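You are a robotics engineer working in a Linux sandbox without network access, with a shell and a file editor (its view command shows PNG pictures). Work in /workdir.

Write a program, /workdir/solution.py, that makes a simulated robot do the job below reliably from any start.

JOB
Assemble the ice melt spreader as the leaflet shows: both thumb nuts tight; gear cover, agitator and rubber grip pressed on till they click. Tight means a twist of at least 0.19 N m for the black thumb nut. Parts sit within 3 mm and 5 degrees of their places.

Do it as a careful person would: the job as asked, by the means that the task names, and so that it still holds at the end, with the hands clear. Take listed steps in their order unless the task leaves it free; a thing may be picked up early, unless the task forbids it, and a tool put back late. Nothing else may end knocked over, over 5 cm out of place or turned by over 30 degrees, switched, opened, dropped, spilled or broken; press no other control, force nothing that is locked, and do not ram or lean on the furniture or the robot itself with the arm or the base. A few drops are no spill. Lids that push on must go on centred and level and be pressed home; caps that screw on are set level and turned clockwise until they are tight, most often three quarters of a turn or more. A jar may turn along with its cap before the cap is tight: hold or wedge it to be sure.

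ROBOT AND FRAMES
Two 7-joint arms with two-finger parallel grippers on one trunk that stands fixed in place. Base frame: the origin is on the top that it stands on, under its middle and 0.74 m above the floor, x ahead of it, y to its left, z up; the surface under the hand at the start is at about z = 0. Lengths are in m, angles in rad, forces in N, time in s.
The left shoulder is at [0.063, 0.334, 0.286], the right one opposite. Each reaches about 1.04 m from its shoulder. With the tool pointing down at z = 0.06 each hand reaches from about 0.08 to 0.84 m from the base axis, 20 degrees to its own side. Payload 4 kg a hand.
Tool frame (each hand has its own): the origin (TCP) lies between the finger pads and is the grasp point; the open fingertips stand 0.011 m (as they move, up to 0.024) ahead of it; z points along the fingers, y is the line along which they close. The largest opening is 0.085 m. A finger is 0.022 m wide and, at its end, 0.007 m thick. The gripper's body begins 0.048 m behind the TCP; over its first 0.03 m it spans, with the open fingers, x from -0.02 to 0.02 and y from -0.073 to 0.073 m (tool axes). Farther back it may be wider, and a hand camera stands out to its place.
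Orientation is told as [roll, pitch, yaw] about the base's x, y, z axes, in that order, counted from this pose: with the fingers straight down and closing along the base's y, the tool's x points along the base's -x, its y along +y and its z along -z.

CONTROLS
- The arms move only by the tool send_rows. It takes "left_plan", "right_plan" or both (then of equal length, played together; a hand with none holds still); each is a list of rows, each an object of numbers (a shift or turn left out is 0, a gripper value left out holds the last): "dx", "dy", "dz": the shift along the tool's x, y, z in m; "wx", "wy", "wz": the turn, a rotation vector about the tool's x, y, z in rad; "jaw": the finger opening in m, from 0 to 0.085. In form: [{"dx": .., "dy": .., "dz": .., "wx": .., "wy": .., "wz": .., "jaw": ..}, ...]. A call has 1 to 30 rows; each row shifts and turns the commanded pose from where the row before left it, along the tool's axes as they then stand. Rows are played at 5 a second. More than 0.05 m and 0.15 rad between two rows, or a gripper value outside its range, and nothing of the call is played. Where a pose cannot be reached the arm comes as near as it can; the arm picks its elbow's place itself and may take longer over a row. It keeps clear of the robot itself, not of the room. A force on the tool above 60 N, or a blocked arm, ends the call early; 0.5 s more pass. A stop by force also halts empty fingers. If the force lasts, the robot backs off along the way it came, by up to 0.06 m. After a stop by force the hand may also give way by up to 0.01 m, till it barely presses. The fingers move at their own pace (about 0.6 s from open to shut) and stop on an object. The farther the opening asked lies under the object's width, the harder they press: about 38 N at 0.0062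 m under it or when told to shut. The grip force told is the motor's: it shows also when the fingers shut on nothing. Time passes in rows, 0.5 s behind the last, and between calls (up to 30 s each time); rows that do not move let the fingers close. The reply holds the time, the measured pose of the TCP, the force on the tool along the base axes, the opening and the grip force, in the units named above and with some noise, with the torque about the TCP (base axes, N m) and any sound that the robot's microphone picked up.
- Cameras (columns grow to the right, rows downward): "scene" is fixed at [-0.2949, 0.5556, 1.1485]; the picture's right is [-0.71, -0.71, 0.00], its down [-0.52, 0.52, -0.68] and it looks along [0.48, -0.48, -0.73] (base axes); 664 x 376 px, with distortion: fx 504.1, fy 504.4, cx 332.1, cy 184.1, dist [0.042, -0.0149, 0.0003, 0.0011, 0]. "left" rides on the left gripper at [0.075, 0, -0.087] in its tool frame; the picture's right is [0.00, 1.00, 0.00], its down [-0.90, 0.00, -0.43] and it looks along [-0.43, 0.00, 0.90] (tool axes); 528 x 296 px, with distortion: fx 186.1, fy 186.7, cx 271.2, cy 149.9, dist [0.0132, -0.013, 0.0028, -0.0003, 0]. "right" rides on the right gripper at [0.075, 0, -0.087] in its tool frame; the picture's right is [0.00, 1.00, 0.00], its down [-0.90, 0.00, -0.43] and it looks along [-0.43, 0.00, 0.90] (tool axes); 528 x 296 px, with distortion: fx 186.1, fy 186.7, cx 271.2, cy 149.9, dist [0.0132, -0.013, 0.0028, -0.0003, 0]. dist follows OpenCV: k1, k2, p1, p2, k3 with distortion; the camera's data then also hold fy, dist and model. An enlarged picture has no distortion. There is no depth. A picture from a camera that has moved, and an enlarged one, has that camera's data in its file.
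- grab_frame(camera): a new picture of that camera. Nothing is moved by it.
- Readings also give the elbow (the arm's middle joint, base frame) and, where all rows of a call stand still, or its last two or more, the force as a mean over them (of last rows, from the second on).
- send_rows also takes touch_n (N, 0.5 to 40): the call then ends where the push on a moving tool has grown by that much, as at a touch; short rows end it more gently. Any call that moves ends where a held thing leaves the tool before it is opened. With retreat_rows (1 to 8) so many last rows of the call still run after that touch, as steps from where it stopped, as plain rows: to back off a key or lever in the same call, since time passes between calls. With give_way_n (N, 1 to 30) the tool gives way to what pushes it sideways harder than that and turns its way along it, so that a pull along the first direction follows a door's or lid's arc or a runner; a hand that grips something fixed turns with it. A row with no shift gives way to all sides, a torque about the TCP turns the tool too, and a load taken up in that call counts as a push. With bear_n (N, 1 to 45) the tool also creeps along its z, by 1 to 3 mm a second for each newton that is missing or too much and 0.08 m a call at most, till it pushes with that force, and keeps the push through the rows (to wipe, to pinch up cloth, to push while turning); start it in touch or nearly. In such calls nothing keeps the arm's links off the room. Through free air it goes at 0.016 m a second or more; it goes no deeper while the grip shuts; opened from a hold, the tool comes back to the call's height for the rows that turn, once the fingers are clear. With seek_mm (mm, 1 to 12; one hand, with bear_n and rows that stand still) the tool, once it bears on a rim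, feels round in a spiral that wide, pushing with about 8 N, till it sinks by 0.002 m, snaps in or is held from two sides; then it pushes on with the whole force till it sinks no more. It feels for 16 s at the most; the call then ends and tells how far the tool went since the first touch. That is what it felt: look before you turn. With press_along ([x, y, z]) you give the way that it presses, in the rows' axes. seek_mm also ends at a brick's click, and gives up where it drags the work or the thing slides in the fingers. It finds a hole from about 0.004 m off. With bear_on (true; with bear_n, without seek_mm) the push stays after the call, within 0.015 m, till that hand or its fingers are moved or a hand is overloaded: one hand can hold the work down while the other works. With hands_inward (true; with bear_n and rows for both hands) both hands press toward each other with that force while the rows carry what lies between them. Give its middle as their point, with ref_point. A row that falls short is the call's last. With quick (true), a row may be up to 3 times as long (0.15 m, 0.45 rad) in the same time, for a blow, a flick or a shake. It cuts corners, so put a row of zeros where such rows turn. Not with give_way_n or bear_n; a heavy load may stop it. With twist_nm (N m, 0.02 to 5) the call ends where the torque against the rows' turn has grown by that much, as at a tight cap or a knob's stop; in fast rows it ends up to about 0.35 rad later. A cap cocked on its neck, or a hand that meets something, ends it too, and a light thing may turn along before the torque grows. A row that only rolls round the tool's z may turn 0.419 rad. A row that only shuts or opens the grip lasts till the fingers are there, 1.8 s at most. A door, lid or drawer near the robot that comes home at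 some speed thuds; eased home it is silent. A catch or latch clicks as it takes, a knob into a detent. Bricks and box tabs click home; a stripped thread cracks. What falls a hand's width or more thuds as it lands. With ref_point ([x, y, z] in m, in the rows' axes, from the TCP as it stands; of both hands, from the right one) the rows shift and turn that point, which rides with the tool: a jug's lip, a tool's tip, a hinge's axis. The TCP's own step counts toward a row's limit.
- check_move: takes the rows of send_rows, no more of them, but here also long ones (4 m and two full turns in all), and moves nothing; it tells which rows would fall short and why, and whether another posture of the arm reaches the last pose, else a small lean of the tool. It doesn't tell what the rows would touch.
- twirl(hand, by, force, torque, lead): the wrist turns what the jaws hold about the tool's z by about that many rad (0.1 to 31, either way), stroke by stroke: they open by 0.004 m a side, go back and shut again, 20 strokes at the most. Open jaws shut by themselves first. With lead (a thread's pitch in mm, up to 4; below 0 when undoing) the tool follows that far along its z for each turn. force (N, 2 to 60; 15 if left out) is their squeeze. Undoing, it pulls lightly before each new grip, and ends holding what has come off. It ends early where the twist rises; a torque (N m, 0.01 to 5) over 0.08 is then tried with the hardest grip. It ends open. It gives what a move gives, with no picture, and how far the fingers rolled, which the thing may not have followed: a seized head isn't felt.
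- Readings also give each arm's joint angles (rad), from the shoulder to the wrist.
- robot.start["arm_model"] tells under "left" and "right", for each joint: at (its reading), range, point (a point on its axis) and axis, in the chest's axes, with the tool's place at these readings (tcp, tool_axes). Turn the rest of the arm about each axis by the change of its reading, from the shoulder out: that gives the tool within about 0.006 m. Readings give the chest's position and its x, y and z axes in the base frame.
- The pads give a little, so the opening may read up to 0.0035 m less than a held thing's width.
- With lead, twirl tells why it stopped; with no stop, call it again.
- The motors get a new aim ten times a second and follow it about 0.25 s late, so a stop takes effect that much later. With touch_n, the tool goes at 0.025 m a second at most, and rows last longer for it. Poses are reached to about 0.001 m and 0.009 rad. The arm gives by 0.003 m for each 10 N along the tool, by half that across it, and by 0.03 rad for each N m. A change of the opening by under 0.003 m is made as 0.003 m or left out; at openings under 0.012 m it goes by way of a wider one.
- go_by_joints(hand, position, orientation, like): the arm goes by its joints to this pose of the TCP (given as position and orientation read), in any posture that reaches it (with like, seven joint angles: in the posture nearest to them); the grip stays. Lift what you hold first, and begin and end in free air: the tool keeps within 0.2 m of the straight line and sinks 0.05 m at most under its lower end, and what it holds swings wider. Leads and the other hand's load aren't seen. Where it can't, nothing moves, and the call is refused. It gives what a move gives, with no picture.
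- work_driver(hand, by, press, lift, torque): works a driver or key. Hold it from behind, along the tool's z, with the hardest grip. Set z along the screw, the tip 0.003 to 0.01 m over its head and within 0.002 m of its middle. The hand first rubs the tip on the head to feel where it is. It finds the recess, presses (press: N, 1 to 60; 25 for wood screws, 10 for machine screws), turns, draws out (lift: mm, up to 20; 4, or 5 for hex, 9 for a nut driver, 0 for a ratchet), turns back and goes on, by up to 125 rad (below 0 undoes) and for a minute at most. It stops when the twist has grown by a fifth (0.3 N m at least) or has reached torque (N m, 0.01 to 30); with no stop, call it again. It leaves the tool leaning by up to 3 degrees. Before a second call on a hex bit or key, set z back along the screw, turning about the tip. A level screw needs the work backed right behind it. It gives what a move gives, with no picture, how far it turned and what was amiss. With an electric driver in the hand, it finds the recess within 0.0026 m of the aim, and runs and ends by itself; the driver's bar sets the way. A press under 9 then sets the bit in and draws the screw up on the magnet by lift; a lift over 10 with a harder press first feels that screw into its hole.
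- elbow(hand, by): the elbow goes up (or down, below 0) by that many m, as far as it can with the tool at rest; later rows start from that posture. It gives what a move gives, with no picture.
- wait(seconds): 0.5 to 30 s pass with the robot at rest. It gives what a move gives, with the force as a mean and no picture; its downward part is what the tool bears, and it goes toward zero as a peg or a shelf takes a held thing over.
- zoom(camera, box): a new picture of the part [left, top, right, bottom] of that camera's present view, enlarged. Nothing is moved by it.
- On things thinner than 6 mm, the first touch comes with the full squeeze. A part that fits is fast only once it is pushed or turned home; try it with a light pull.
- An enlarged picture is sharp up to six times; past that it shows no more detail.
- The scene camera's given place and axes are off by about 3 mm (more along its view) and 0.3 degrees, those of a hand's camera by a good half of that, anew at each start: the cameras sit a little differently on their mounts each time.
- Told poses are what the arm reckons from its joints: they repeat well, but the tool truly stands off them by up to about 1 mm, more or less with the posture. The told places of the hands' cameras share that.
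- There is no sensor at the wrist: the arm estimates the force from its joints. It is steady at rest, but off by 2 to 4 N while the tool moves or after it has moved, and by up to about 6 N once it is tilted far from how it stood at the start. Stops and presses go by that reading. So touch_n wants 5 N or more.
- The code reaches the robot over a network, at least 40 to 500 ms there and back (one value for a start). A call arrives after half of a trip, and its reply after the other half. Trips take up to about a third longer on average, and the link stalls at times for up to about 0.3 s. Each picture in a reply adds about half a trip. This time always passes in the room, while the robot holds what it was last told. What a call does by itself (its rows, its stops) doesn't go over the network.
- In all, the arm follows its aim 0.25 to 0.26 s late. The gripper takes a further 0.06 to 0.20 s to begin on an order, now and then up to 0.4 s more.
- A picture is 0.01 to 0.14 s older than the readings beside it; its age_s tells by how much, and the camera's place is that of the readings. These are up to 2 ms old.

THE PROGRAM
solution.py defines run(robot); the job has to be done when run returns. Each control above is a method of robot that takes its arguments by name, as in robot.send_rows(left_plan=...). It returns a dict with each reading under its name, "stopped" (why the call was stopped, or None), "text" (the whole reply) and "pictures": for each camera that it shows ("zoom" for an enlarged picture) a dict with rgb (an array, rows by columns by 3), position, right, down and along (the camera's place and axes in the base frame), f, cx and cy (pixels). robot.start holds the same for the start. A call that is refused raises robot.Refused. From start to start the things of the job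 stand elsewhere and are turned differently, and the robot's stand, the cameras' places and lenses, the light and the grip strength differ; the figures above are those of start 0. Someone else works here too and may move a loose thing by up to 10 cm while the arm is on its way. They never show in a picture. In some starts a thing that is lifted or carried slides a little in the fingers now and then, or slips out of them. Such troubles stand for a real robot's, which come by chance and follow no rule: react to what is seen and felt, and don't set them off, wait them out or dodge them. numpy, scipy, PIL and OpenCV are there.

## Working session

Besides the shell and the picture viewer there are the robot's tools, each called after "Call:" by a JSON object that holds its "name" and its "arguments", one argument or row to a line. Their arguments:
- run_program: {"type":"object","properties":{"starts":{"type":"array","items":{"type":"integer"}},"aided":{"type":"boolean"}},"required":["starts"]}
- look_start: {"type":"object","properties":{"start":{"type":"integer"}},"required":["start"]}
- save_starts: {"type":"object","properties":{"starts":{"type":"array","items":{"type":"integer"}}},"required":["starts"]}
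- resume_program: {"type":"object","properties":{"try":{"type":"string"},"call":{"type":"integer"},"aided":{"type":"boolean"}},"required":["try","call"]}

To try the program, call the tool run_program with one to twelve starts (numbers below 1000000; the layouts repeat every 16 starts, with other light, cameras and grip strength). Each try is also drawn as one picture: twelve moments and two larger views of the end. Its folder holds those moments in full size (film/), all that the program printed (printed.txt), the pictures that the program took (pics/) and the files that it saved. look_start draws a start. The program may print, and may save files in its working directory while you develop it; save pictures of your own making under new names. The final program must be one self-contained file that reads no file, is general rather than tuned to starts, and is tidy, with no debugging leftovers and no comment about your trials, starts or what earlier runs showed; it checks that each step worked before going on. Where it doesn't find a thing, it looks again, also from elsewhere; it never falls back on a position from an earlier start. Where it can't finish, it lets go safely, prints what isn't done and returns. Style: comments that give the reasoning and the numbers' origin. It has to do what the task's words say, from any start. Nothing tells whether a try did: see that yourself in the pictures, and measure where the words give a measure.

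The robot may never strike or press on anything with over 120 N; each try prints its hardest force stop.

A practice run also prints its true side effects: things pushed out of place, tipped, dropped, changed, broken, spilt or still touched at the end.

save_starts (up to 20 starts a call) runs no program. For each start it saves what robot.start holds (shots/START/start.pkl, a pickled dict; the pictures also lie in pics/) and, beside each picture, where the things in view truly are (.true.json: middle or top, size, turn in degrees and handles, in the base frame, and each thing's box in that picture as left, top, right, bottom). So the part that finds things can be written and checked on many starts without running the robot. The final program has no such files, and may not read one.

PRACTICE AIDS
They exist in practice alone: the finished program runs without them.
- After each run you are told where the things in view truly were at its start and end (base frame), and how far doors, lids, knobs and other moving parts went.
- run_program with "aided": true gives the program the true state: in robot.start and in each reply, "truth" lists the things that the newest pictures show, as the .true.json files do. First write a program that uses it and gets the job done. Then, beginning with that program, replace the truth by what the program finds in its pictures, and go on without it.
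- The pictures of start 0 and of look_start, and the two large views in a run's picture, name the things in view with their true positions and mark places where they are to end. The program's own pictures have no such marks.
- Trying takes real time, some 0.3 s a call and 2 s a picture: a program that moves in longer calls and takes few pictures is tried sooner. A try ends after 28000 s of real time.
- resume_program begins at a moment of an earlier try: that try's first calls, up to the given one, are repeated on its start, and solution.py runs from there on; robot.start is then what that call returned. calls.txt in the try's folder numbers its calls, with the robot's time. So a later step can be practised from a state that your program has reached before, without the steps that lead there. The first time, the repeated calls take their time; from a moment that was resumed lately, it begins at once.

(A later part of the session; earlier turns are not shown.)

View /tmp/a.png

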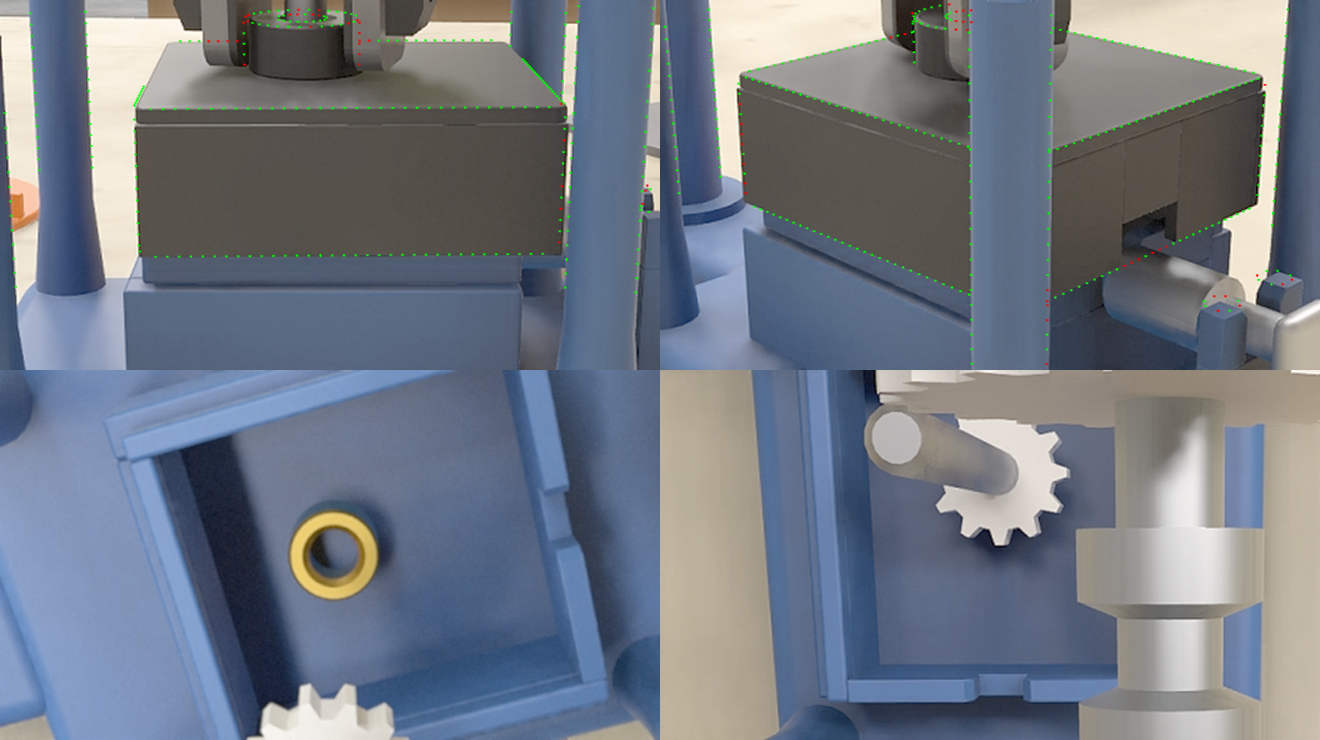

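```bash
cd /workdir && ls -la . dev src && wc -l src/*.py dev/*.py && ls runs
```

```text
.:
total 116
drwxr-xr-x  9 agent agent  4096 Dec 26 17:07 .
drwxr-xr-x 22 root  root   4096 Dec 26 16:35 ..
drwxr-xr-x  2 agent agent  4096 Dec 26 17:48 __pycache__
drwxr-xr-x  2 agent agent  4096 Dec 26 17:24 dev
drwxr-xr-x  2 agent agent  4096 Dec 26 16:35 pics
drwxr-xr-x 22 agent agent  4096 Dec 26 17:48 runs
drwxr-xr-x 18 agent agent  4096 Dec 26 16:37 shots
-rw-r--r--  1 agent agent 77405 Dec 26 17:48 solution.py
drwxr-xr-x  2 agent agent  4096 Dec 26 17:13 src
drwxr-xr-x  3 agent agent  4096 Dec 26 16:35 start0

dev:
total 80
drwxr-xr-x 2 agent agent 4096 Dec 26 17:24 .
drwxr-xr-x 9 agent agent 4096 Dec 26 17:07 ..
-rw-r--r-- 1 agent agent 2958 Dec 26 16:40 base.py
-rwxr-xr-x 1 agent agent  180 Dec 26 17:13 build.sh
-rw-r--r-- 1 agent agent  452 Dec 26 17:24 ed.py
-rw-r--r-- 1 agent agent 4822 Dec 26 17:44 hooks.py
-rw-r--r-- 1 agent agent 6327 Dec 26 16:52 lib.py
-rw-r--r-- 1 agent agent  151 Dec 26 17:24 meas.py
-rw-r--r-- 1 agent agent  825 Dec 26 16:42 mont.py
-rw-r--r-- 1 agent agent 2194 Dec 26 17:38 off.py
-rw-r--r-- 1 agent agent 2165 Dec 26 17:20 show.py
-rw-r--r-- 1 agent agent  697 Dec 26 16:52 t1.py
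-rw-r--r-- 1 agent agent 1239 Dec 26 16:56 t2.py
-rw-r--r-- 1 agent agent 1391 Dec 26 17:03 t3.py
-rw-r--r-- 1 agent agent  992 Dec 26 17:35 t4.py
-rw-r--r-- 1 agent agent 1009 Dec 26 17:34 t5.py
-rw-r--r-- 1 agent agent  881 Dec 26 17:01 tail1.py
-rw-r--r-- 1 agent agent  404 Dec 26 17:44 tail2.py

src:
total 92
drwxr-xr-x 2 agent agent  4096 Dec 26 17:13 .
drwxr-xr-x 9 agent agent  4096 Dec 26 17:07 ..
-rw-r--r-- 1 agent agent  9330 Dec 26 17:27 a_geom.py
-rw-r--r-- 1 agent agent  5994 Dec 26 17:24 b_parts.py
-rw-r--r-- 1 agent agent 10071 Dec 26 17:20 c_vision.py
-rw-r--r-- 1 agent agent  6142 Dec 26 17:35 d_arm.py
-rw-r--r-- 1 agent agent 15795 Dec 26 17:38 e_motion.py
-rw-r--r-- 1 agent agent  6477 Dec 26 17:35 f_table.py
-rw-r--r-- 1 agent agent 17831 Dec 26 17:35 g_steps.py
  237 src/a_geom.py
  137 src/b_parts.py
  193 src/c_vision.py
  116 src/d_arm.py
  312 src/e_motion.py
  139 src/f_table.py
  339 src/g_steps.py
   64 dev/base.py
    6 dev/ed.py
   76 dev/hooks.py
  108 dev/lib.py
    4 dev/meas.py
   17 dev/mont.py
   40 dev/off.py
   38 dev/show.py
   13 dev/t1.py
   19 dev/t2.py
   18 dev/t3.py
   17 dev/t4.py
   20 dev/t5.py
   16 dev/tail1.py
   11 dev/tail2.py
 1940 total
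002_start0
003_start0
004_start0
005_start16
006_start16
007_start1
007_start4
008_start0
009_start32
009_start41
009_start58
010_start0
011_start0
012_start2
013_start2
014_start2
015_start9
016_start9
017_start9
018_start9
```

```bash
cd /workdir && cat src/a_geom.py src/b_parts.py
```

```text
import functools
import itertools
import operator

import cv2
import numpy as np
from scipy.sparse.csgraph import dijkstra
from scipy.spatial.distance import cdist
from scipy.spatial.transform import Rotation

MM = 0.001
DEG = np.pi / 180
UP = np.array([0.0, 0.0, 1.0])


# ---------------------------------------------------------------- poses
# A pose is a 4 x 4 matrix; lengths are in metres unless they are marked MM.

def pose(rotation=None, position=(0, 0, 0)):
    T = np.eye(4)
    if rotation is not None:
        T[:3, :3] = rotation
    T[:3, 3] = position
    return T


def shift(x=0.0, y=0.0, z=0.0):
    return pose(None, (x, y, z))


def turn(x=0.0, y=0.0, z=0.0):
    """The pose that turns by this rotation vector."""
    return pose(cv2.Rodrigues(np.array([x, y, z], float))[0])


def inv(T):
    return pose(T[:3, :3].T, -T[:3, :3].T @ T[:3, 3])


def apply(T, points):
    return np.asarray(points, float) @ T[:3, :3].T + T[:3, 3]


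def rotvec(T):
    return Rotation.from_matrix(T[:3, :3]).as_rotvec()


def norm(v):
    return float(np.linalg.norm(v))


def unit(v):
    return v / (np.linalg.norm(v, axis=-1, keepdims=True) + 1e-12)


def wrap(angle, period=2 * np.pi):
    return (angle + period / 2) % period - period / 2


def heading(T):
    """The direction of a pose's x axis, seen from above."""
    return float(np.arctan2(T[1, 0], T[0, 0]))


def lean(T):
    """The angle between a pose's z axis and the vertical."""
    return float(np.arccos(np.clip(T[2, 2], -1, 1)))


def upright(x, y, yaw=0.0, z=0.0):
    return shift(x, y, z) @ turn(z=yaw)


def nudge(T, twist, frame):
    """T, shifted along and turned about the axes of frame (three shifts, three turns)."""
    return frame @ shift(*twist[:3]) @ turn(*twist[3:]) @ inv(frame) @ T


def between(A, B, share):
    """The pose that lies this share of the way from A to B."""
    T = A @ turn(*(share * rotvec(inv(A) @ B)))
    T[:3, 3] = A[:3, 3] + share * (B[:3, 3] - A[:3, 3])
    return T


# ---------------------------------------------------------------- shapes

class Shape:
    """A rigid thing made of tubes along its z axis and of boxes, given in millimetres.

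    The solids tell what the thing hides and what it fills; the edges are what is looked for
    in pictures."""

    def __init__(self, spacing=2.0):
        self.spacing = spacing
        self.tubes = np.zeros((0, 6))       # x, y, z0, z1, outer radius, inner radius
        self.boxes = np.zeros((0, 2, 3))    # lower and upper corner
        self.points = np.zeros((0, 3))
        self.tangents = np.zeros((0, 3))
        self.rounds = []                    # round walls, whose outline depends on the viewpoint
        self.tags = []  # DEV

    def _edge(self, points, tangents):
        self.points = np.vstack([self.points, points * MM])
        self.tangents = np.vstack([self.tangents, unit(tangents)])

    def _along(self, length):
        count = max(2, int(length / self.spacing))
        return (np.arange(count) + 0.5) / count

    def line(self, a, b):
        a, b = np.array(a, float), np.array(b, float)
        share = self._along(norm(b - a))[:, None]
        self._edge(a + share * (b - a), np.tile(b - a, (len(share), 1)))
        self.tags += [('line', tuple(a), tuple(b))] * len(share)  # DEV
        return self

    def loop(self, x0, x1, y0, y1, z, trim=0.0):
        """A level rectangle of edges that leaves out its rounded corners."""
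        for y in (y0, y1):
            self.line((x0 + trim, y, z), (x1 - trim, y, z))
        for x in (x0, x1):
            self.line((x, y0 + trim, z), (x, y1 - trim, z))
        return self

    def ring(self, r, z, at=(0, 0)):
        a = 2 * np.pi * self._along(max(2 * np.pi * r, 20 * self.spacing))
        c, s = np.cos(a), np.sin(a)
        self._edge(np.c_[at[0] + r * c, at[1] + r * s, z + 0 * a], np.c_[-s, c, 0 * a])
        self.tags += [('ring', r, z, at)] * len(a)  # DEV
        return self

    def tube(self, r, z0, z1, at=(0, 0), hole=0.0, top=None, wall=True):
        """A cylinder or, with another radius at the top, a cone; a cone is filled with slices."""
        top = r if top is None else top
        levels = np.linspace(0, 1, 2 + int(abs(top - r) / 3))
        for lo, hi in zip(levels, levels[1:]):
            outer = r + (top - r) * (lo if top > r else hi)
            inner = hole and hole + outer - r
            row = [*at, z0 + lo * (z1 - z0), z0 + hi * (z1 - z0), outer, inner]
            self.tubes = np.vstack([self.tubes, np.array(row) * MM])
        if wall:
            self.rounds.append((np.array(at) * MM, z0 * MM, z1 * MM, r * MM, top * MM, self._along(z1 - z0)))
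        return self

    def box(self, x0, x1, y0, y1, z0, z1):
        corners = np.sort([[x0, y0, z0], [x1, y1, z1]], axis=0) * MM
        self.boxes = np.concatenate([self.boxes, corners[None]])
        return self

    def edges(self, eye):
        """Edge points and their directions for a viewer at eye, all in the shape's own frame."""
        points, tangents = [self.points], [self.tangents]
        self.last_tags = list(self.tags)  # DEV
        for at, z0, z1, r0, r1, share in self.rounds:
            d = eye[:2] - at
            reach = r0 + (r1 - r0) * (eye[2] - z0) / (z1 - z0)
            if abs(reach) > 0.95 * norm(d):
                continue
            for side in (-1, 1):
                a = np.arctan2(d[1], d[0]) + side * np.arccos(reach / norm(d))
                out = np.array([np.cos(a), np.sin(a)])
                lo, hi = np.r_[at + r0 * out, z0], np.r_[at + r1 * out, z1]
                points.append(lo + share[:, None] * (hi - lo))
                tangents.append(np.tile(unit(hi - lo), (len(share), 1)))
                self.last_tags += [('wall', round(r0 / MM, 2), round(z0 / MM, 1), round(z1 / MM, 1), tuple(np.round(at / MM, 1)))] * len(share)  # DEV
        return np.vstack(points), np.vstack(tangents)

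    def hides(self, points, eye, grow=-0.4 * MM):
        """Which lines of sight from points to eye pass through the solids, grown by so much."""
        p, d = points[:, None, :], (eye - points)[:, None, :] + 1e-12
        hidden = np.zeros(len(points), bool)
        if len(self.boxes):
            a, b = (self.boxes[:, 0] - grow - p) / d, (self.boxes[:, 1] + grow - p) / d
            enter, leave = np.minimum(a, b).max(2), np.maximum(a, b).min(2)
            hidden |= (np.maximum(enter, 0) < np.minimum(leave, 1)).any(1)
        if len(self.tubes):
            x, y, z0, z1, outer, inner = self.tubes.T
            a, b = (z0 - grow - p[..., 2]) / d[..., 2], (z1 + grow - p[..., 2]) / d[..., 2]
            enter, leave = np.maximum(np.minimum(a, b), 0), np.minimum(np.maximum(a, b), 1)
            px, py, dx, dy = p[..., 0] - x, p[..., 1] - y, d[..., 0], d[..., 1]

            def radius(t):
                return np.hypot(px + t * dx, py + t * dy)

            nearest = np.clip(-(px * dx + py * dy) / (dx * dx + dy * dy), enter, leave)
            farthest = np.maximum(radius(enter), radius(leave))
            hidden |= ((enter < leave) & (radius(nearest) < outer + grow)
                       & ((farthest > inner - grow) | (inner == 0))).any(1)
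        return hidden

    def distance(self, points):
        """How far points lie from the solids (zero inside them)."""
        p = points[:, None, :]
        best = np.full(len(points), np.inf)
        if len(self.boxes):
            out = np.maximum(np.maximum(self.boxes[:, 0] - p, p - self.boxes[:, 1]), 0)
            best = np.sqrt((out * out).sum(2).min(1))
        if len(self.tubes):
            x, y, z0, z1, outer, inner = self.tubes.T
            r = np.hypot(p[..., 0] - x, p[..., 1] - y)
            across = np.maximum(np.maximum(r - outer, inner - r), 0)
            along = np.maximum(np.maximum(z0 - p[..., 2], p[..., 2] - z1), 0)
            best = np.minimum(best, np.hypot(across, along).min(1))
        return best

    def outline(self):
        """Some points spread over the shape's outside."""
        corners = [list(itertools.product(*box.T)) for box in self.boxes]
        a = np.arange(12) * np.pi / 6
        rims = [np.c_[x + r * np.cos(a), y + r * np.sin(a), z + 0 * a]
                for x, y, z0, z1, r, _ in self.tubes for z in np.linspace(z0, z1, 2 + int((z1 - z0) / 0.02))]
        points = np.vstack(corners + rims)
        return points[np.unique(np.round(points / (8 * MM)), axis=0, return_index=True)[1]]


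class Group:
    """Several shapes, each at its pose, that are treated as one."""

    def __init__(self, members):
        self.members = [(shape, T, inv(T)) for shape, T in members]

    def edges(self, eye):
        found = [(shape.edges(apply(back, eye)), T) for shape, T, back in self.members]
        return np.vstack([apply(T, p) for (p, _), T in found]), np.vstack([t @ T[:3, :3].T for (_, t), T in found])

    def hides(self, points, eye, grow=-0.4 * MM):
        hidden = np.zeros(len(points), bool)
        for shape, _, back in self.members:
            hidden[~hidden] = shape.hides(apply(back, points[~hidden]), apply(back, eye), grow)
        return hidden

    def distance(self, points):
        return np.min([shape.distance(apply(back, points)) for shape, _, back in self.members], axis=0)

    def outline(self):
        return np.vstack([apply(T, shape.outline()) for shape, T, _ in self.members])


# ---------------------------------------------------------------- the parts
# Sizes in millimetres, measured on the parts. The body's origin is on the table under the spindle's
# bushing; its x axis points to the crank. A part that stands has its origin at its foot.

POSTS = [(-52, -40), (-52, 40), (52, -40), (52, 40)]
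STUDS = [(-52, -40), (52, 40)]
GRIP_POST = (-104, 0)


def body_shape():
    s = Shape(2.5).box(-63, 71, -49, 49, 1, 21).box(-123, -63, -18, 18, 1, 21)
    for at in POSTS:
        s.tube(5.8, 50, 110, at).tube(6.5, 21, 50, at, wall=False).ring(5.8, 110, at)
        if at in STUDS:
            s.tube(4, 110, 121, at).ring(4, 120.8, at).ring(3.1, 122, at)
        else:
            s.tube(3.8, 110, 116.5, at).ring(3.8, 116.4, at)
    s.tube(8.8, 30, 109, GRIP_POST).ring(7, 111.3, GRIP_POST)
    # The gearbox's walls and the fork, each with a notch for the crank's axle.
    for y in (-1, 1):
        s.box(-26, 40, 27 * y, 31 * y, 21, 56).box(35.5, 40, 4.5 * y, 31 * y, 21, 56)
        s.box(65.3, 70.4, 4.5 * y, 10 * y, 21, 56).loop(65.3, 70.4, 4.6 * y, 10 * y, 56)
        s.line((35.4, 7 * y, 55.8), (35.4, 26 * y, 55.8)).line((39.8, 7 * y, 55.8), (39.8, 30 * y, 55.8))
        s.line((-22, 27 * y, 55.8), (35, 27 * y, 55.8)).line((-26, 31 * y, 55.4), (39, 31 * y, 55.4))
    s.box(-26, -22.5, -31, 31, 21, 56).box(35.5, 40, -5, 5, 21, 46).box(65.3, 70.4, -5, 5, 21, 46)
    s.line((-22.5, -26, 55.8), (-22.5, 26, 55.8)).line((-26.2, -30, 55.8), (-26.2, 30, 55.8))
    return s.tube(7.8, 21, 35, hole=4.6, wall=False).ring(7.8, 35).ring(5.3, 35)


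def spindle_shape():
    s = Shape(2.0).tube(3.95, 19, 114).tube(3.95, 0, 10).tube(11.5, 10, 19, wall=False).ring(3.9, 19)
    return s.tube(3.95, 114, 117, top=2.8, wall=False).ring(4, 114).ring(2.8, 117)


def crank_shape():
    """z runs along the axle from the gear's outer face, x along the arm to the knob."""
    s = Shape(1.5).tube(19, 0, 5.5, wall=False).tube(4, 5.5, 62)
    s.tube(6.9, 14, 19).ring(6.9, 14).ring(6.9, 19).tube(6.9, 26, 47).ring(6.7, 26).ring(6.7, 46.8)
    s.box(-5.5, 41, -5.4, 5.4, 62, 66).line((-5.5, -4, 63), (-5.5, 4, 63))
    for y, z in itertools.product((-5.3, 5.3), (62.4, 65.6)):
        s.line((-4, y, z), (28, y, z))
    return s.tube(7.6, 69, 88, (36, 0)).tube(7.6, 88, 91, (36, 0), top=5.6).ring(5.6, 91, (36, 0))


def cover_shape():
    """Its origin lies under the boss; the slot for the crank's axle is on +x."""
    s = Shape(2.0).box(-28.5, 44, -34, 34, 24, 26).loop(-28.5, 44, -34, 34, 25.8, 2).loop(-28.5, 44, -34, 34, 0, 2)
    s.box(-28.5, -26.5, -34, 34, 0, 26).box(42, 44, -34, 34, 0, 26)
    s.box(-28.5, 44, 32, 34, 0, 26).box(-28.5, 44, -34, -32, 0, 26)
    for x, y in itertools.product((-28.3, 43.8), (-33.8, 33.8)):
        s.line((x, y, 1), (x, y, 25))
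    return s.tube(10.9, 26, 36, hole=4.5).ring(10.8, 35.8).ring(4.8, 35.8)


def spinner_shape():
    s = Shape(2.0).tube(44, 0, 2.5, wall=False).ring(44, 2.3)
    s.tube(10, 2.5, 22, hole=4.3).ring(9.9, 21.8).ring(4.3, 22)
    s.box(-43.5, 43.5, -1, 1, 2, 10.5).box(-1, 1, -43.5, 43.5, 2, 10.5)
    for a, b in itertools.product((-1, 1), (-1, 1)):
        s.line((12 * a, b, 10.5), (43 * a, b, 10.5)).line((b, 12 * a, 10.5), (b, 43 * a, 10.5))
    return s


def deck_shape():
    s = Shape(2.5).box(-62, 62, -50, 50, 0, 4).loop(-62, 62, -50, 50, 3.8, 8)
    s.tube(28.5, 4, 17, hole=26).ring(28.6, 16.8).ring(26, 16.8).ring(4.8, 4.2)
    for at in POSTS:
        s.ring(4.55, 4.2, at)
    return s


def nut_shape():
    return Shape(1.0).tube(12.4, 0, 15, hole=4).ring(12.4, 14.8).ring(4.3, 15).ring(12.1, 0)


def flow_disc_shape():
    s = Shape(1.5).tube(25, 0, 3, wall=False).ring(25.1, 2.8).ring(4.85, 3, (0, 17)).ring(4.85, 3, (0, -17))
    return s.tube(8.3, 3, 19, hole=4.3).ring(8.3, 18.8).ring(4.5, 19)


def agitator_shape():
    s = Shape(1.0).tube(8.4, 0, 18).ring(8.1, 17.7).ring(8.4, 0.3).box(-22, 22, -1.5, 1.5, 0.5, 7.2)
    for a, y, z in itertools.product((-1, 1), (-1.5, 1.5), (0.8, 7.1)):
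        s.line((10 * a, y, z), (21.5 * a, y, z))
    return s


def grip_shape():
    """Its origin is the middle of the open end."""
    s = Shape(2.0).tube(14.5, 0, 84, hole=10).tube(14.5, 84, 89.5, top=11.9)
    return s.ring(14.3, 0).ring(10, 0).ring(11.9, 89.5)


def hopper_shape():
    s = Shape(3.0).tube(31.8, 0, 16, hole=29).tube(31.8, 16, 55, hole=29, top=62).tube(62, 55, 80, hole=59)
    return s.ring(62, 79.8).ring(59, 80).ring(31.8, 0)


def sieve_shape():
    s = Shape(3.0).tube(58, 0, 2.5, hole=53, wall=False).tube(7.8, 0, 24).ring(7.6, 23.6)
    for r in (58.2, 52.6, 43.2, 40.7, 32.2, 29.7):
        s.ring(r, 2)
    for a, side in itertools.product(np.arange(12) * np.pi / 6, (-1, 1)):
        s.line(*[(r * np.cos(a) - side * np.sin(a), r * np.sin(a) + side * np.cos(a), 2) for r in (22, 52)])
    return s


def holder_shape():
    return Shape(2.0).box(-28, 28, -28, 28, 0, 15).loop(-27.8, 27.8, -27.8, 27.8, 14.8, 2)


def rest_shape():
    """The crank's axle lies along x in the notches of the two uprights."""
    s = Shape(2.0).box(-27, 27, -26, 26, 0, 4).loop(-27, 27, -26, 26, 4, 1)
    for x, y in itertools.product((-11.7, 18.3), (-1, 1)):
        s.box(x - 2.3, x + 2.3, 5 * y, 16 * y, 4, 54).box(x - 2.3, x + 2.3, 0, 5 * y, 4, 46)
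        s.loop(x - 2.3, x + 2.3, 5.5 * y, 16 * y, 54).line((x - 2.3, 16 * y, 6), (x - 2.3, 16 * y, 53))
        s.line((x + 2.3, 16 * y, 6), (x + 2.3, 16 * y, 53))
    return s


def leaflet_shape():
    """The leaflet's board leans back along +x; it is filled with steps that enclose it."""
    s = Shape(12.0)
    for x in np.arange(-97, 97, 12):
        s.box(x, 97, -210, 210, 0, min(265, (x + 97 + 14) * 1.5))
    return s


def trunk_shape():
    """The robot's middle post, in the base frame: a foot, a plate and a pole that leans backward."""
    s = Shape().tube(54, 0, 60).box(-110, 55, -26, 26, 60, 112)
    for z in range(100, 900, 50):
        s.tube(28, z, z + 50, (-20 - 0.25 * (z - 75), 0))
    return s
```

```bash
cd /workdir && cat src/c_vision.py src/d_arm.py
```

```text
# ---------------------------------------------------------------- fitting shapes to pictures

EDGE_FLOOR = 0.008      # tone step per pixel that the cameras' grain alone does not reach


class Camera:
    """A pinhole camera (x right, y down, z ahead) with the shapes that ride in front of it."""

    def __init__(self, T, f, centre, size, screens=()):
        self.pose, self.f, self.screens = T, float(f), list(screens)
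        self.centre, self.size = np.array(centre, float), np.array(size)

    @property
    def eye(self):
        return self.pose[:3, 3]

    def project(self, points):
        local = (points - self.eye) @ self.pose[:3, :3]
        return self.centre + self.f * local[..., :2] / np.maximum(local[..., 2:], 1e-3)

    def pixel(self, point):
        """The width of a pixel at this point."""
        return max((point - self.eye) @ self.pose[:3, 2], 0.02) / self.f

    def on_level(self, pixels, z):
        """Where the rays through pixels meet the level z."""
        rays = (np.atleast_2d(pixels) - self.centre) / self.f
        rays = np.c_[rays, np.ones(len(rays))] @ self.pose[:3, :3].T
        return self.eye + rays * (z - self.eye[2]) / np.minimum(rays[:, 2:], -1e-3)

    def inside(self, pixels, border=3):
        return ((pixels >= border) & (pixels <= self.size - 1 - border)).all(-1)

    def clear(self, points, others=()):
        """Which points lie in the picture with neither the robot nor other things before them."""
        seen = self.inside(self.project(points))
        for shape, T in [*self.screens, *others]:
            back = inv(T)
            seen[seen] = ~shape.hides(apply(back, points[seen]), apply(back, self.eye), 0.7 * MM)
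        return seen

    def edges(self, shape, T, others=()):
        """The shape's visible edge points (own frame), their pixels and their normals in the picture."""
        eye = apply(inv(T), self.eye)
        points, tangents = shape.edges(eye)
        world = apply(T, points)
        pixels = self.project(world)
        run = self.project(apply(T, points + 0.1 * MM * tangents)) - pixels
        # An edge that runs along the line of sight has no direction in the picture.
        seen = np.linalg.norm(run, axis=1) > 0.25 * 0.1 * MM / self.pixel(T[:3, 3])
        seen &= self.clear(world, others)
        seen[seen] = ~shape.hides(points[seen], eye)
        self.last_tags = [t for t, s in zip(getattr(shape, 'last_tags', []), seen) if s]  # DEV
        run = unit(run[seen])
        return points[seen], pixels[seen], np.c_[-run[:, 1], run[:, 0]]


class View(Camera):
    """One picture without distortion, taken from the pose T or else from where the robot tells."""

    def __init__(self, picture, T=None, screens=()):
        if T is None:
            axes = np.array([picture['right'], picture['down'], picture['along']], float).T
            T = pose(Rotation.from_matrix(axes).as_matrix(), picture['position'])
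        self.rgb = np.ascontiguousarray(picture['rgb'])
        # cx and cy count from a pixel's corner, OpenCV from its middle.
        cx, cy, f = picture['cx'] - 0.5, picture['cy'] - 0.5, picture['f']
        super().__init__(T, f, (cx, cy), self.rgb.shape[1::-1], screens)
        if 'dist' in picture:
            own, plain = (np.array([[f, 0, cx], [0, fy, cy], [0, 0, 1.0]]) for fy in (picture.get('fy', f), f))
            maps = cv2.initUndistortRectifyMap(own, np.array(picture['dist'], float), None, plain,
                                               self.rgb.shape[1::-1], cv2.CV_32FC1)
            self.rgb = cv2.remap(self.rgb, *maps, cv2.INTER_LINEAR, borderMode=cv2.BORDER_REPLICATE)
        # The square root gives edges on black parts a fair weight beside those on bright ones.
        self.tone = cv2.GaussianBlur(np.sqrt(self.rgb.astype(np.float32) / 255), (0, 0), 0.8)
        self._slopes = {}

    def slopes(self, blur):
        """For eight directions, how much each pixel looks like an edge (0 to 1), spread by blur pixels."""
        blur = round(2 ** (round(2 * np.log2(max(blur, 0.7))) / 2), 2)
        if blur not in self._slopes:
            gx, gy = (cv2.Sobel(self.tone, -1, *order, scale=1 / 8) for order in ((1, 0), (0, 1)))
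            maps = []
            for a in np.arange(8) * np.pi / 8:
                across = np.linalg.norm(gx * np.cos(a) + gy * np.sin(a), axis=2)
                lengthwise = np.linalg.norm(gy * np.cos(a) - gx * np.sin(a), axis=2)
                strength = np.maximum(across - 1.5 * lengthwise, 0).astype(np.float32)
                strength = strength / (strength + 2 * EDGE_FLOOR)
                maps.append(cv2.GaussianBlur(strength, (0, 0), blur))
            self._slopes[blur] = np.array(maps)
        return self._slopes[blur]

    def nearest_edges(self, pixels, normals, reach):
        """Along each normal: the offset in pixels of the likeliest edge within reach, and its strength."""
        steps = np.arange(-np.ceil(2 * reach) - 2, np.ceil(2 * reach) + 3) / 2
        profile = 0
        for side in (-1.5, 0, 1.5):
            at = (pixels + side * normals[:, ::-1] * (1, -1))[:, None] + steps[:, None] * normals[:, None]
            profile = profile + cv2.remap(self.tone, at.astype(np.float32), None, cv2.INTER_LINEAR,
                                          borderMode=cv2.BORDER_REPLICATE) / 3
        slope = np.linalg.norm(profile[:, 2:] - profile[:, :-2], axis=2)
        before, here, after = slope[:, :-2], slope[:, 1:-1], slope[:, 2:]
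        steps = steps[2:-2]
        merit = (here >= before) * (here > after) * here / (here + 3 * EDGE_FLOOR)
        merit = merit * np.exp(-(steps / reach) ** 2)
        best = np.arange(len(pixels)), merit.argmax(1)
        bend = np.minimum(before[best] - 2 * here[best] + after[best], -1e-6)
        offset = steps[best[1]] + np.clip(0.25 * (before[best] - after[best]) / bend, -0.25, 0.25)
        return offset, here[best] * (merit[best] > 0)


def twist_rows(view, world, normals, frame):
    """How far each point moves along its normal in the picture for a small twist about frame."""
    local = (world - view.eye) @ view.pose[:3, :3]
    pull = np.c_[normals, -(normals * local[:, :2]).sum(1) / local[:, 2]] * view.f / local[:, 2:]
    pull = pull @ view.pose[:3, :3].T
    return np.c_[pull @ frame[:3, :3], np.cross(world - frame[:3, 3], pull) @ frame[:3, :3]]


def matches(view, shape, T, reach, others=()):
    """Edge points (base frame), normals, offsets to the edges found and weights, within reach metres."""
    points, pixels, normals = view.edges(shape, T, others)
    if len(points) == 0:
        return points, normals, np.zeros(0), np.zeros(0)
    reach = max(reach / view.pixel(T[:3, 3]), 1.5)
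    offset, strength = view.nearest_edges(pixels, normals, reach)
    weight = (strength > EDGE_FLOOR) * strength / (strength + 3 * EDGE_FLOOR) / (1 + (2.5 * offset / reach) ** 2)
    return apply(T, points), normals, offset, weight


def trust(view, weight, T, reach):
    """Weights for a fit. Neighbouring edge points share their errors (bevels, shading), so a whole
    picture counts as some 25 measurements of 0.2 mm each, and as less while the match is rough."""
    return weight * 25 / (weight.sum() + 25) * (view.pixel(T[:3, 3]) / max(0.2 * MM, reach / 8)) ** 2


def refine(views, shape, T, freedom, frame=None, others=(), reach=2 * MM):
    """The pose near T at which the shape's edges lie on those in the views.

    freedom tells how far the thing may be off in each of the six ways of frame (by default the
    base axes, set at the thing); 0 locks a way."""
    frame = shift(*T[:3, 3]) if frame is None else frame
    freedom = np.array(freedom, float)
    twist, start = np.zeros(6), T
    for step in np.geomspace(reach, min(reach, 0.6 * MM), 6).tolist() + [min(reach, 0.6 * MM)] * 2:
        lhs, rhs = np.eye(6), -twist
        for view in views:
            world, normals, offset, weight = matches(view, shape, T, step, others)
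            rows = twist_rows(view, world, normals, frame) * freedom
            weight = trust(view, weight, T, step)
            lhs = lhs + rows.T @ (rows * weight[:, None])
            rhs = rhs + rows.T @ (offset * weight)
        twist = twist + np.linalg.solve(lhs, rhs)
        T = nudge(start, twist * freedom, frame)
    return T


def support(views, shape, T, others=()):
    """The share of the shape's visible edge points that have an edge right on them, and their number."""
    good = total = 0
    for view in views:
        _, _, offset, weight = matches(view, shape, T, 1.0 * MM, others)
        good += np.sum((weight > 0) & (np.abs(offset) < max(1.0, 0.5 * MM / view.pixel(T[:3, 3]))))
        total += len(offset)
    return good / max(total, 1), total


def sweep(views, shape, guesses, shifts, step, others=(), keep=3):
    """The best few poses among all guesses, each tried with all shifts (spaced by about step)."""
    found = []
    for T in guesses:
        score, count = np.zeros(len(shifts)), 0
        for view in views:
            points, _, normals = view.edges(shape, T, others)
            few = slice(None, None, 1 + len(points) // 250)
            points, normals = apply(T, points[few]), normals[few]
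            way = np.round(np.arctan2(normals[:, 1], normals[:, 0]) / (np.pi / 8)).astype(int) % 8
            pixels = np.round(view.project(points[None] + shifts[:, None])).astype(int)
            pixels = np.clip(pixels, 0, view.size - 1)
            score += view.slopes(0.5 * step / view.pixel(T[:3, 3]))[way, pixels[..., 1], pixels[..., 0]].sum(1)
            count += len(points)
        found.append((score.max() / (count + 20), shift(*shifts[score.argmax()]) @ T))
    found.sort(key=lambda entry: -entry[0])
    return [T for _, T in found[:keep]]


def grid(radius, step, axes=np.eye(3)[:2]):
    """Shifts along the axes, spaced by step, within radius."""
    ticks = np.arange(-int(radius / step), int(radius / step) + 1) * step
    shifts = np.array(list(itertools.product(ticks, repeat=len(axes)))) @ np.array(axes)
    return shifts[np.linalg.norm(shifts, axis=1) <= radius * 1.001]


# ---------------------------------------------------------------- the robot's own geometry

DOWN = pose(np.diag([-1.0, 1.0, -1.0]))     # the tool's axes at orientation [0, 0, 0]
WIDE = 0.085


def fingertip(jaw):
    """How far the fingertips stand ahead of the TCP: they swing on links of 57.5 mm."""
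    return (np.sqrt(57.5 ** 2 - (min(jaw, WIDE) / MM / 2 - 5.5) ** 2) - 33.0) * MM


def finger_screen(jaw):
    """What the hand hides from its own camera."""
    half, tip = jaw / MM / 2, fingertip(jaw) / MM
    s = Shape().box(-20, 20, -75, 75, -100, -45)
    for side in (-1, 1):
        s.box(-11, 11, side * half, side * (half + 8), tip - 38, tip)
        s.box(-12, 12, side * half, side * (half + 13), tip - 38, tip - 18)
        s.box(-15, 15, side * (half + 1), side * (half + 30), tip - 60, tip - 36)
        s.box(-20, 20, side * min(half, 8), side * 70, -60, tip - 44)
    return s


def pad_shape(jaw):
    """The crisp edges of the two finger pads, by which a hand's camera finds its own mounting."""
    half, tip = jaw / MM / 2, fingertip(jaw) / MM
    s = Shape(1.0)
    for side in (-1, 1):
        s.line((-8, side * (half + 0.1), tip), (8, side * (half + 0.1), tip))
        s.line((-10.85, side * half, tip - 4), (-10.85, side * half, tip - 22))
        for out in (1.6, 6.65):
            s.line((11, side * (half + out), tip - 5), (11, side * (half + out), tip - 36))
        for back in (3.7, 37.5):
            s.line((11, side * (half + 2.3), tip - back), (11, side * (half + 6.3), tip - back))
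    return s


@functools.lru_cache(maxsize=None)
def hand_balls(jaw):
    """Balls (x, y, z, radius in the tool frame) that fill the gripper with its cameras."""
    half, tip = jaw / MM / 2, fingertip(jaw) / MM
    balls = [(0, 0, z, 40) for z in (-112, -135, -160)]
    balls += [(0, y, z, 19) for y in (-26, 0, 26) for z in (-66, -88)]
    balls += [(-42, y, z, 16) for y in (-9, 9) for z in (-90, -108)]
    balls += [(83, y, -96, 20) for y in (-8, 8)] + [(55, 0, -112, 14)]
    balls += [(68, y, -147, 17) for y in (-32, -11, 11, 32)]
    for side in (-1, 1):
        balls += [(x, side * (half + 4), tip - back, 4) for x in (-7, 0, 7) for back in (4, 11, 18, 26)]
        knuckle, crook = np.array([half + 24, tip - 50]), np.array([56 + half / 5, -62 - half / 2])
        chain = [(half + 9, tip - 34), (half + 14, tip - 43)]
        chain += [knuckle + share * (crook - knuckle) for share in (0, 0.33, 0.67, 1)]
        balls += [(x, side * y, z, 9) for x in (-6, 6) for y, z in chain]
        balls += [(x, side * (half + 8), tip - 47, 7) for x in (-13, 13)]
    return np.array(balls) * MM


class Kinematics:
    """One arm's joints, from the model in the robot's first reply."""

    def __init__(self, model, chest):
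        self.limits = np.array(model['range'], float)
        self.points = apply(chest, model['point'])
        self.axes = unit(np.array(model['axis'], float)) @ chest[:3, :3].T
        axes = Rotation.from_matrix(np.array(model['tool_axes'], float).T).as_matrix()
        self.tool = chest @ pose(axes, model['tcp'])
        # Turning every joint back by its reading gives the arm at zero: straight up.
        self.tool, self.points, self.axes = self.forward(-np.array(model['at'], float))
        self.shoulder = np.r_[self.points[0, :2], self.points[1, 2]]
        self.upper, self.fore = np.diff(self.points[1::2, 2])
        self.hand = self.tool[2, 3] - self.points[5, 2]
        self.signs = np.sign(self.axes[:, 1] + self.axes[:, 2])

    def forward(self, q):
        """The tool's pose, and a point and the direction of each joint's axis."""
        R, t = np.eye(3), np.zeros(3)
        points, axes = np.empty((7, 3)), np.empty((7, 3))
        for i in range(7):
            points[i], axes[i] = R @ self.points[i] + t, R @ self.axes[i]
            R = R @ cv2.Rodrigues(self.axes[i] * q[i])[0]
            t = points[i] - R @ self.points[i]
        return pose(R, t) @ self.tool, points, axes

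    def solve(self, T, margin=0.1):
        """The elbow-up posture (joint 3 at zero) that puts the tool at T, or None."""
        wrist = T[:3, 3] - self.hand * T[:3, 2] - self.shoulder
        span = norm(wrist)
        bend = (span ** 2 - self.upper ** 2 - self.fore ** 2) / (2 * self.upper * self.fore)
        if not -0.9 < bend < 0.985:
            return None
        bend = np.arccos(bend)
        azimuth = np.arctan2(wrist[1], wrist[0])
        rise = np.arccos(wrist[2] / span) - np.arctan2(self.fore * np.sin(bend), self.upper + self.fore * np.cos(bend))
        rest = (inv(turn(z=azimuth) @ turn(y=rise + bend)) @ T @ inv(self.tool))[:3, :3]
        roll, flex = np.arctan2(rest[1, 2], rest[0, 2]), np.arccos(np.clip(rest[2, 2], -1, 1))
        q = np.array([azimuth, rise, 0, bend, roll, flex, np.arctan2(rest[2, 1], -rest[2, 0])]) * self.signs
        # The links are set off sideways by a few millimetres, which Newton steps take up.
        for _ in range(3):
            now, points, axes = self.forward(q)
            error = np.r_[T[:3, 3] - now[:3, 3], cv2.Rodrigues(T[:3, :3] @ now[:3, :3].T)[0].ravel()]
            J = np.c_[np.cross(axes, now[:3, 3] - points), axes].T * [1, 1, 0, 1, 1, 1, 1]
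            q = q + np.linalg.solve(J.T @ J + 1e-5 * np.eye(7), J.T @ error)
        q = wrap(q)
        # The elbow's bend does not depend on where the robot puts the elbow, so it needs less margin.
        margin = margin * np.array([1, 1, 1, 0.3, 1, 1, 1])
        within = np.all((q > self.limits[:, 0] + margin) & (q < self.limits[:, 1] - margin))
        # A wrist that is nearly straight would have to spin to follow small moves.
        return q if within and abs(q[5]) > 0.3 and norm(error) < 0.005 else None

    def link_balls(self, q):
        """The tool's pose, and balls that fill the upper arm, the forearm and the wrist."""
        tool, points, _ = self.forward(q)
        flange = apply(tool, (0, 0, -0.17))
        links = ((points[1], points[3], 9, 0.055), (points[3], points[5], 7, 0.05), (points[5], flange, 4, 0.045))
        return tool, np.vstack([np.c_[np.linspace(a, b, count), np.full(count, r)] for a, b, count, r in links])
```

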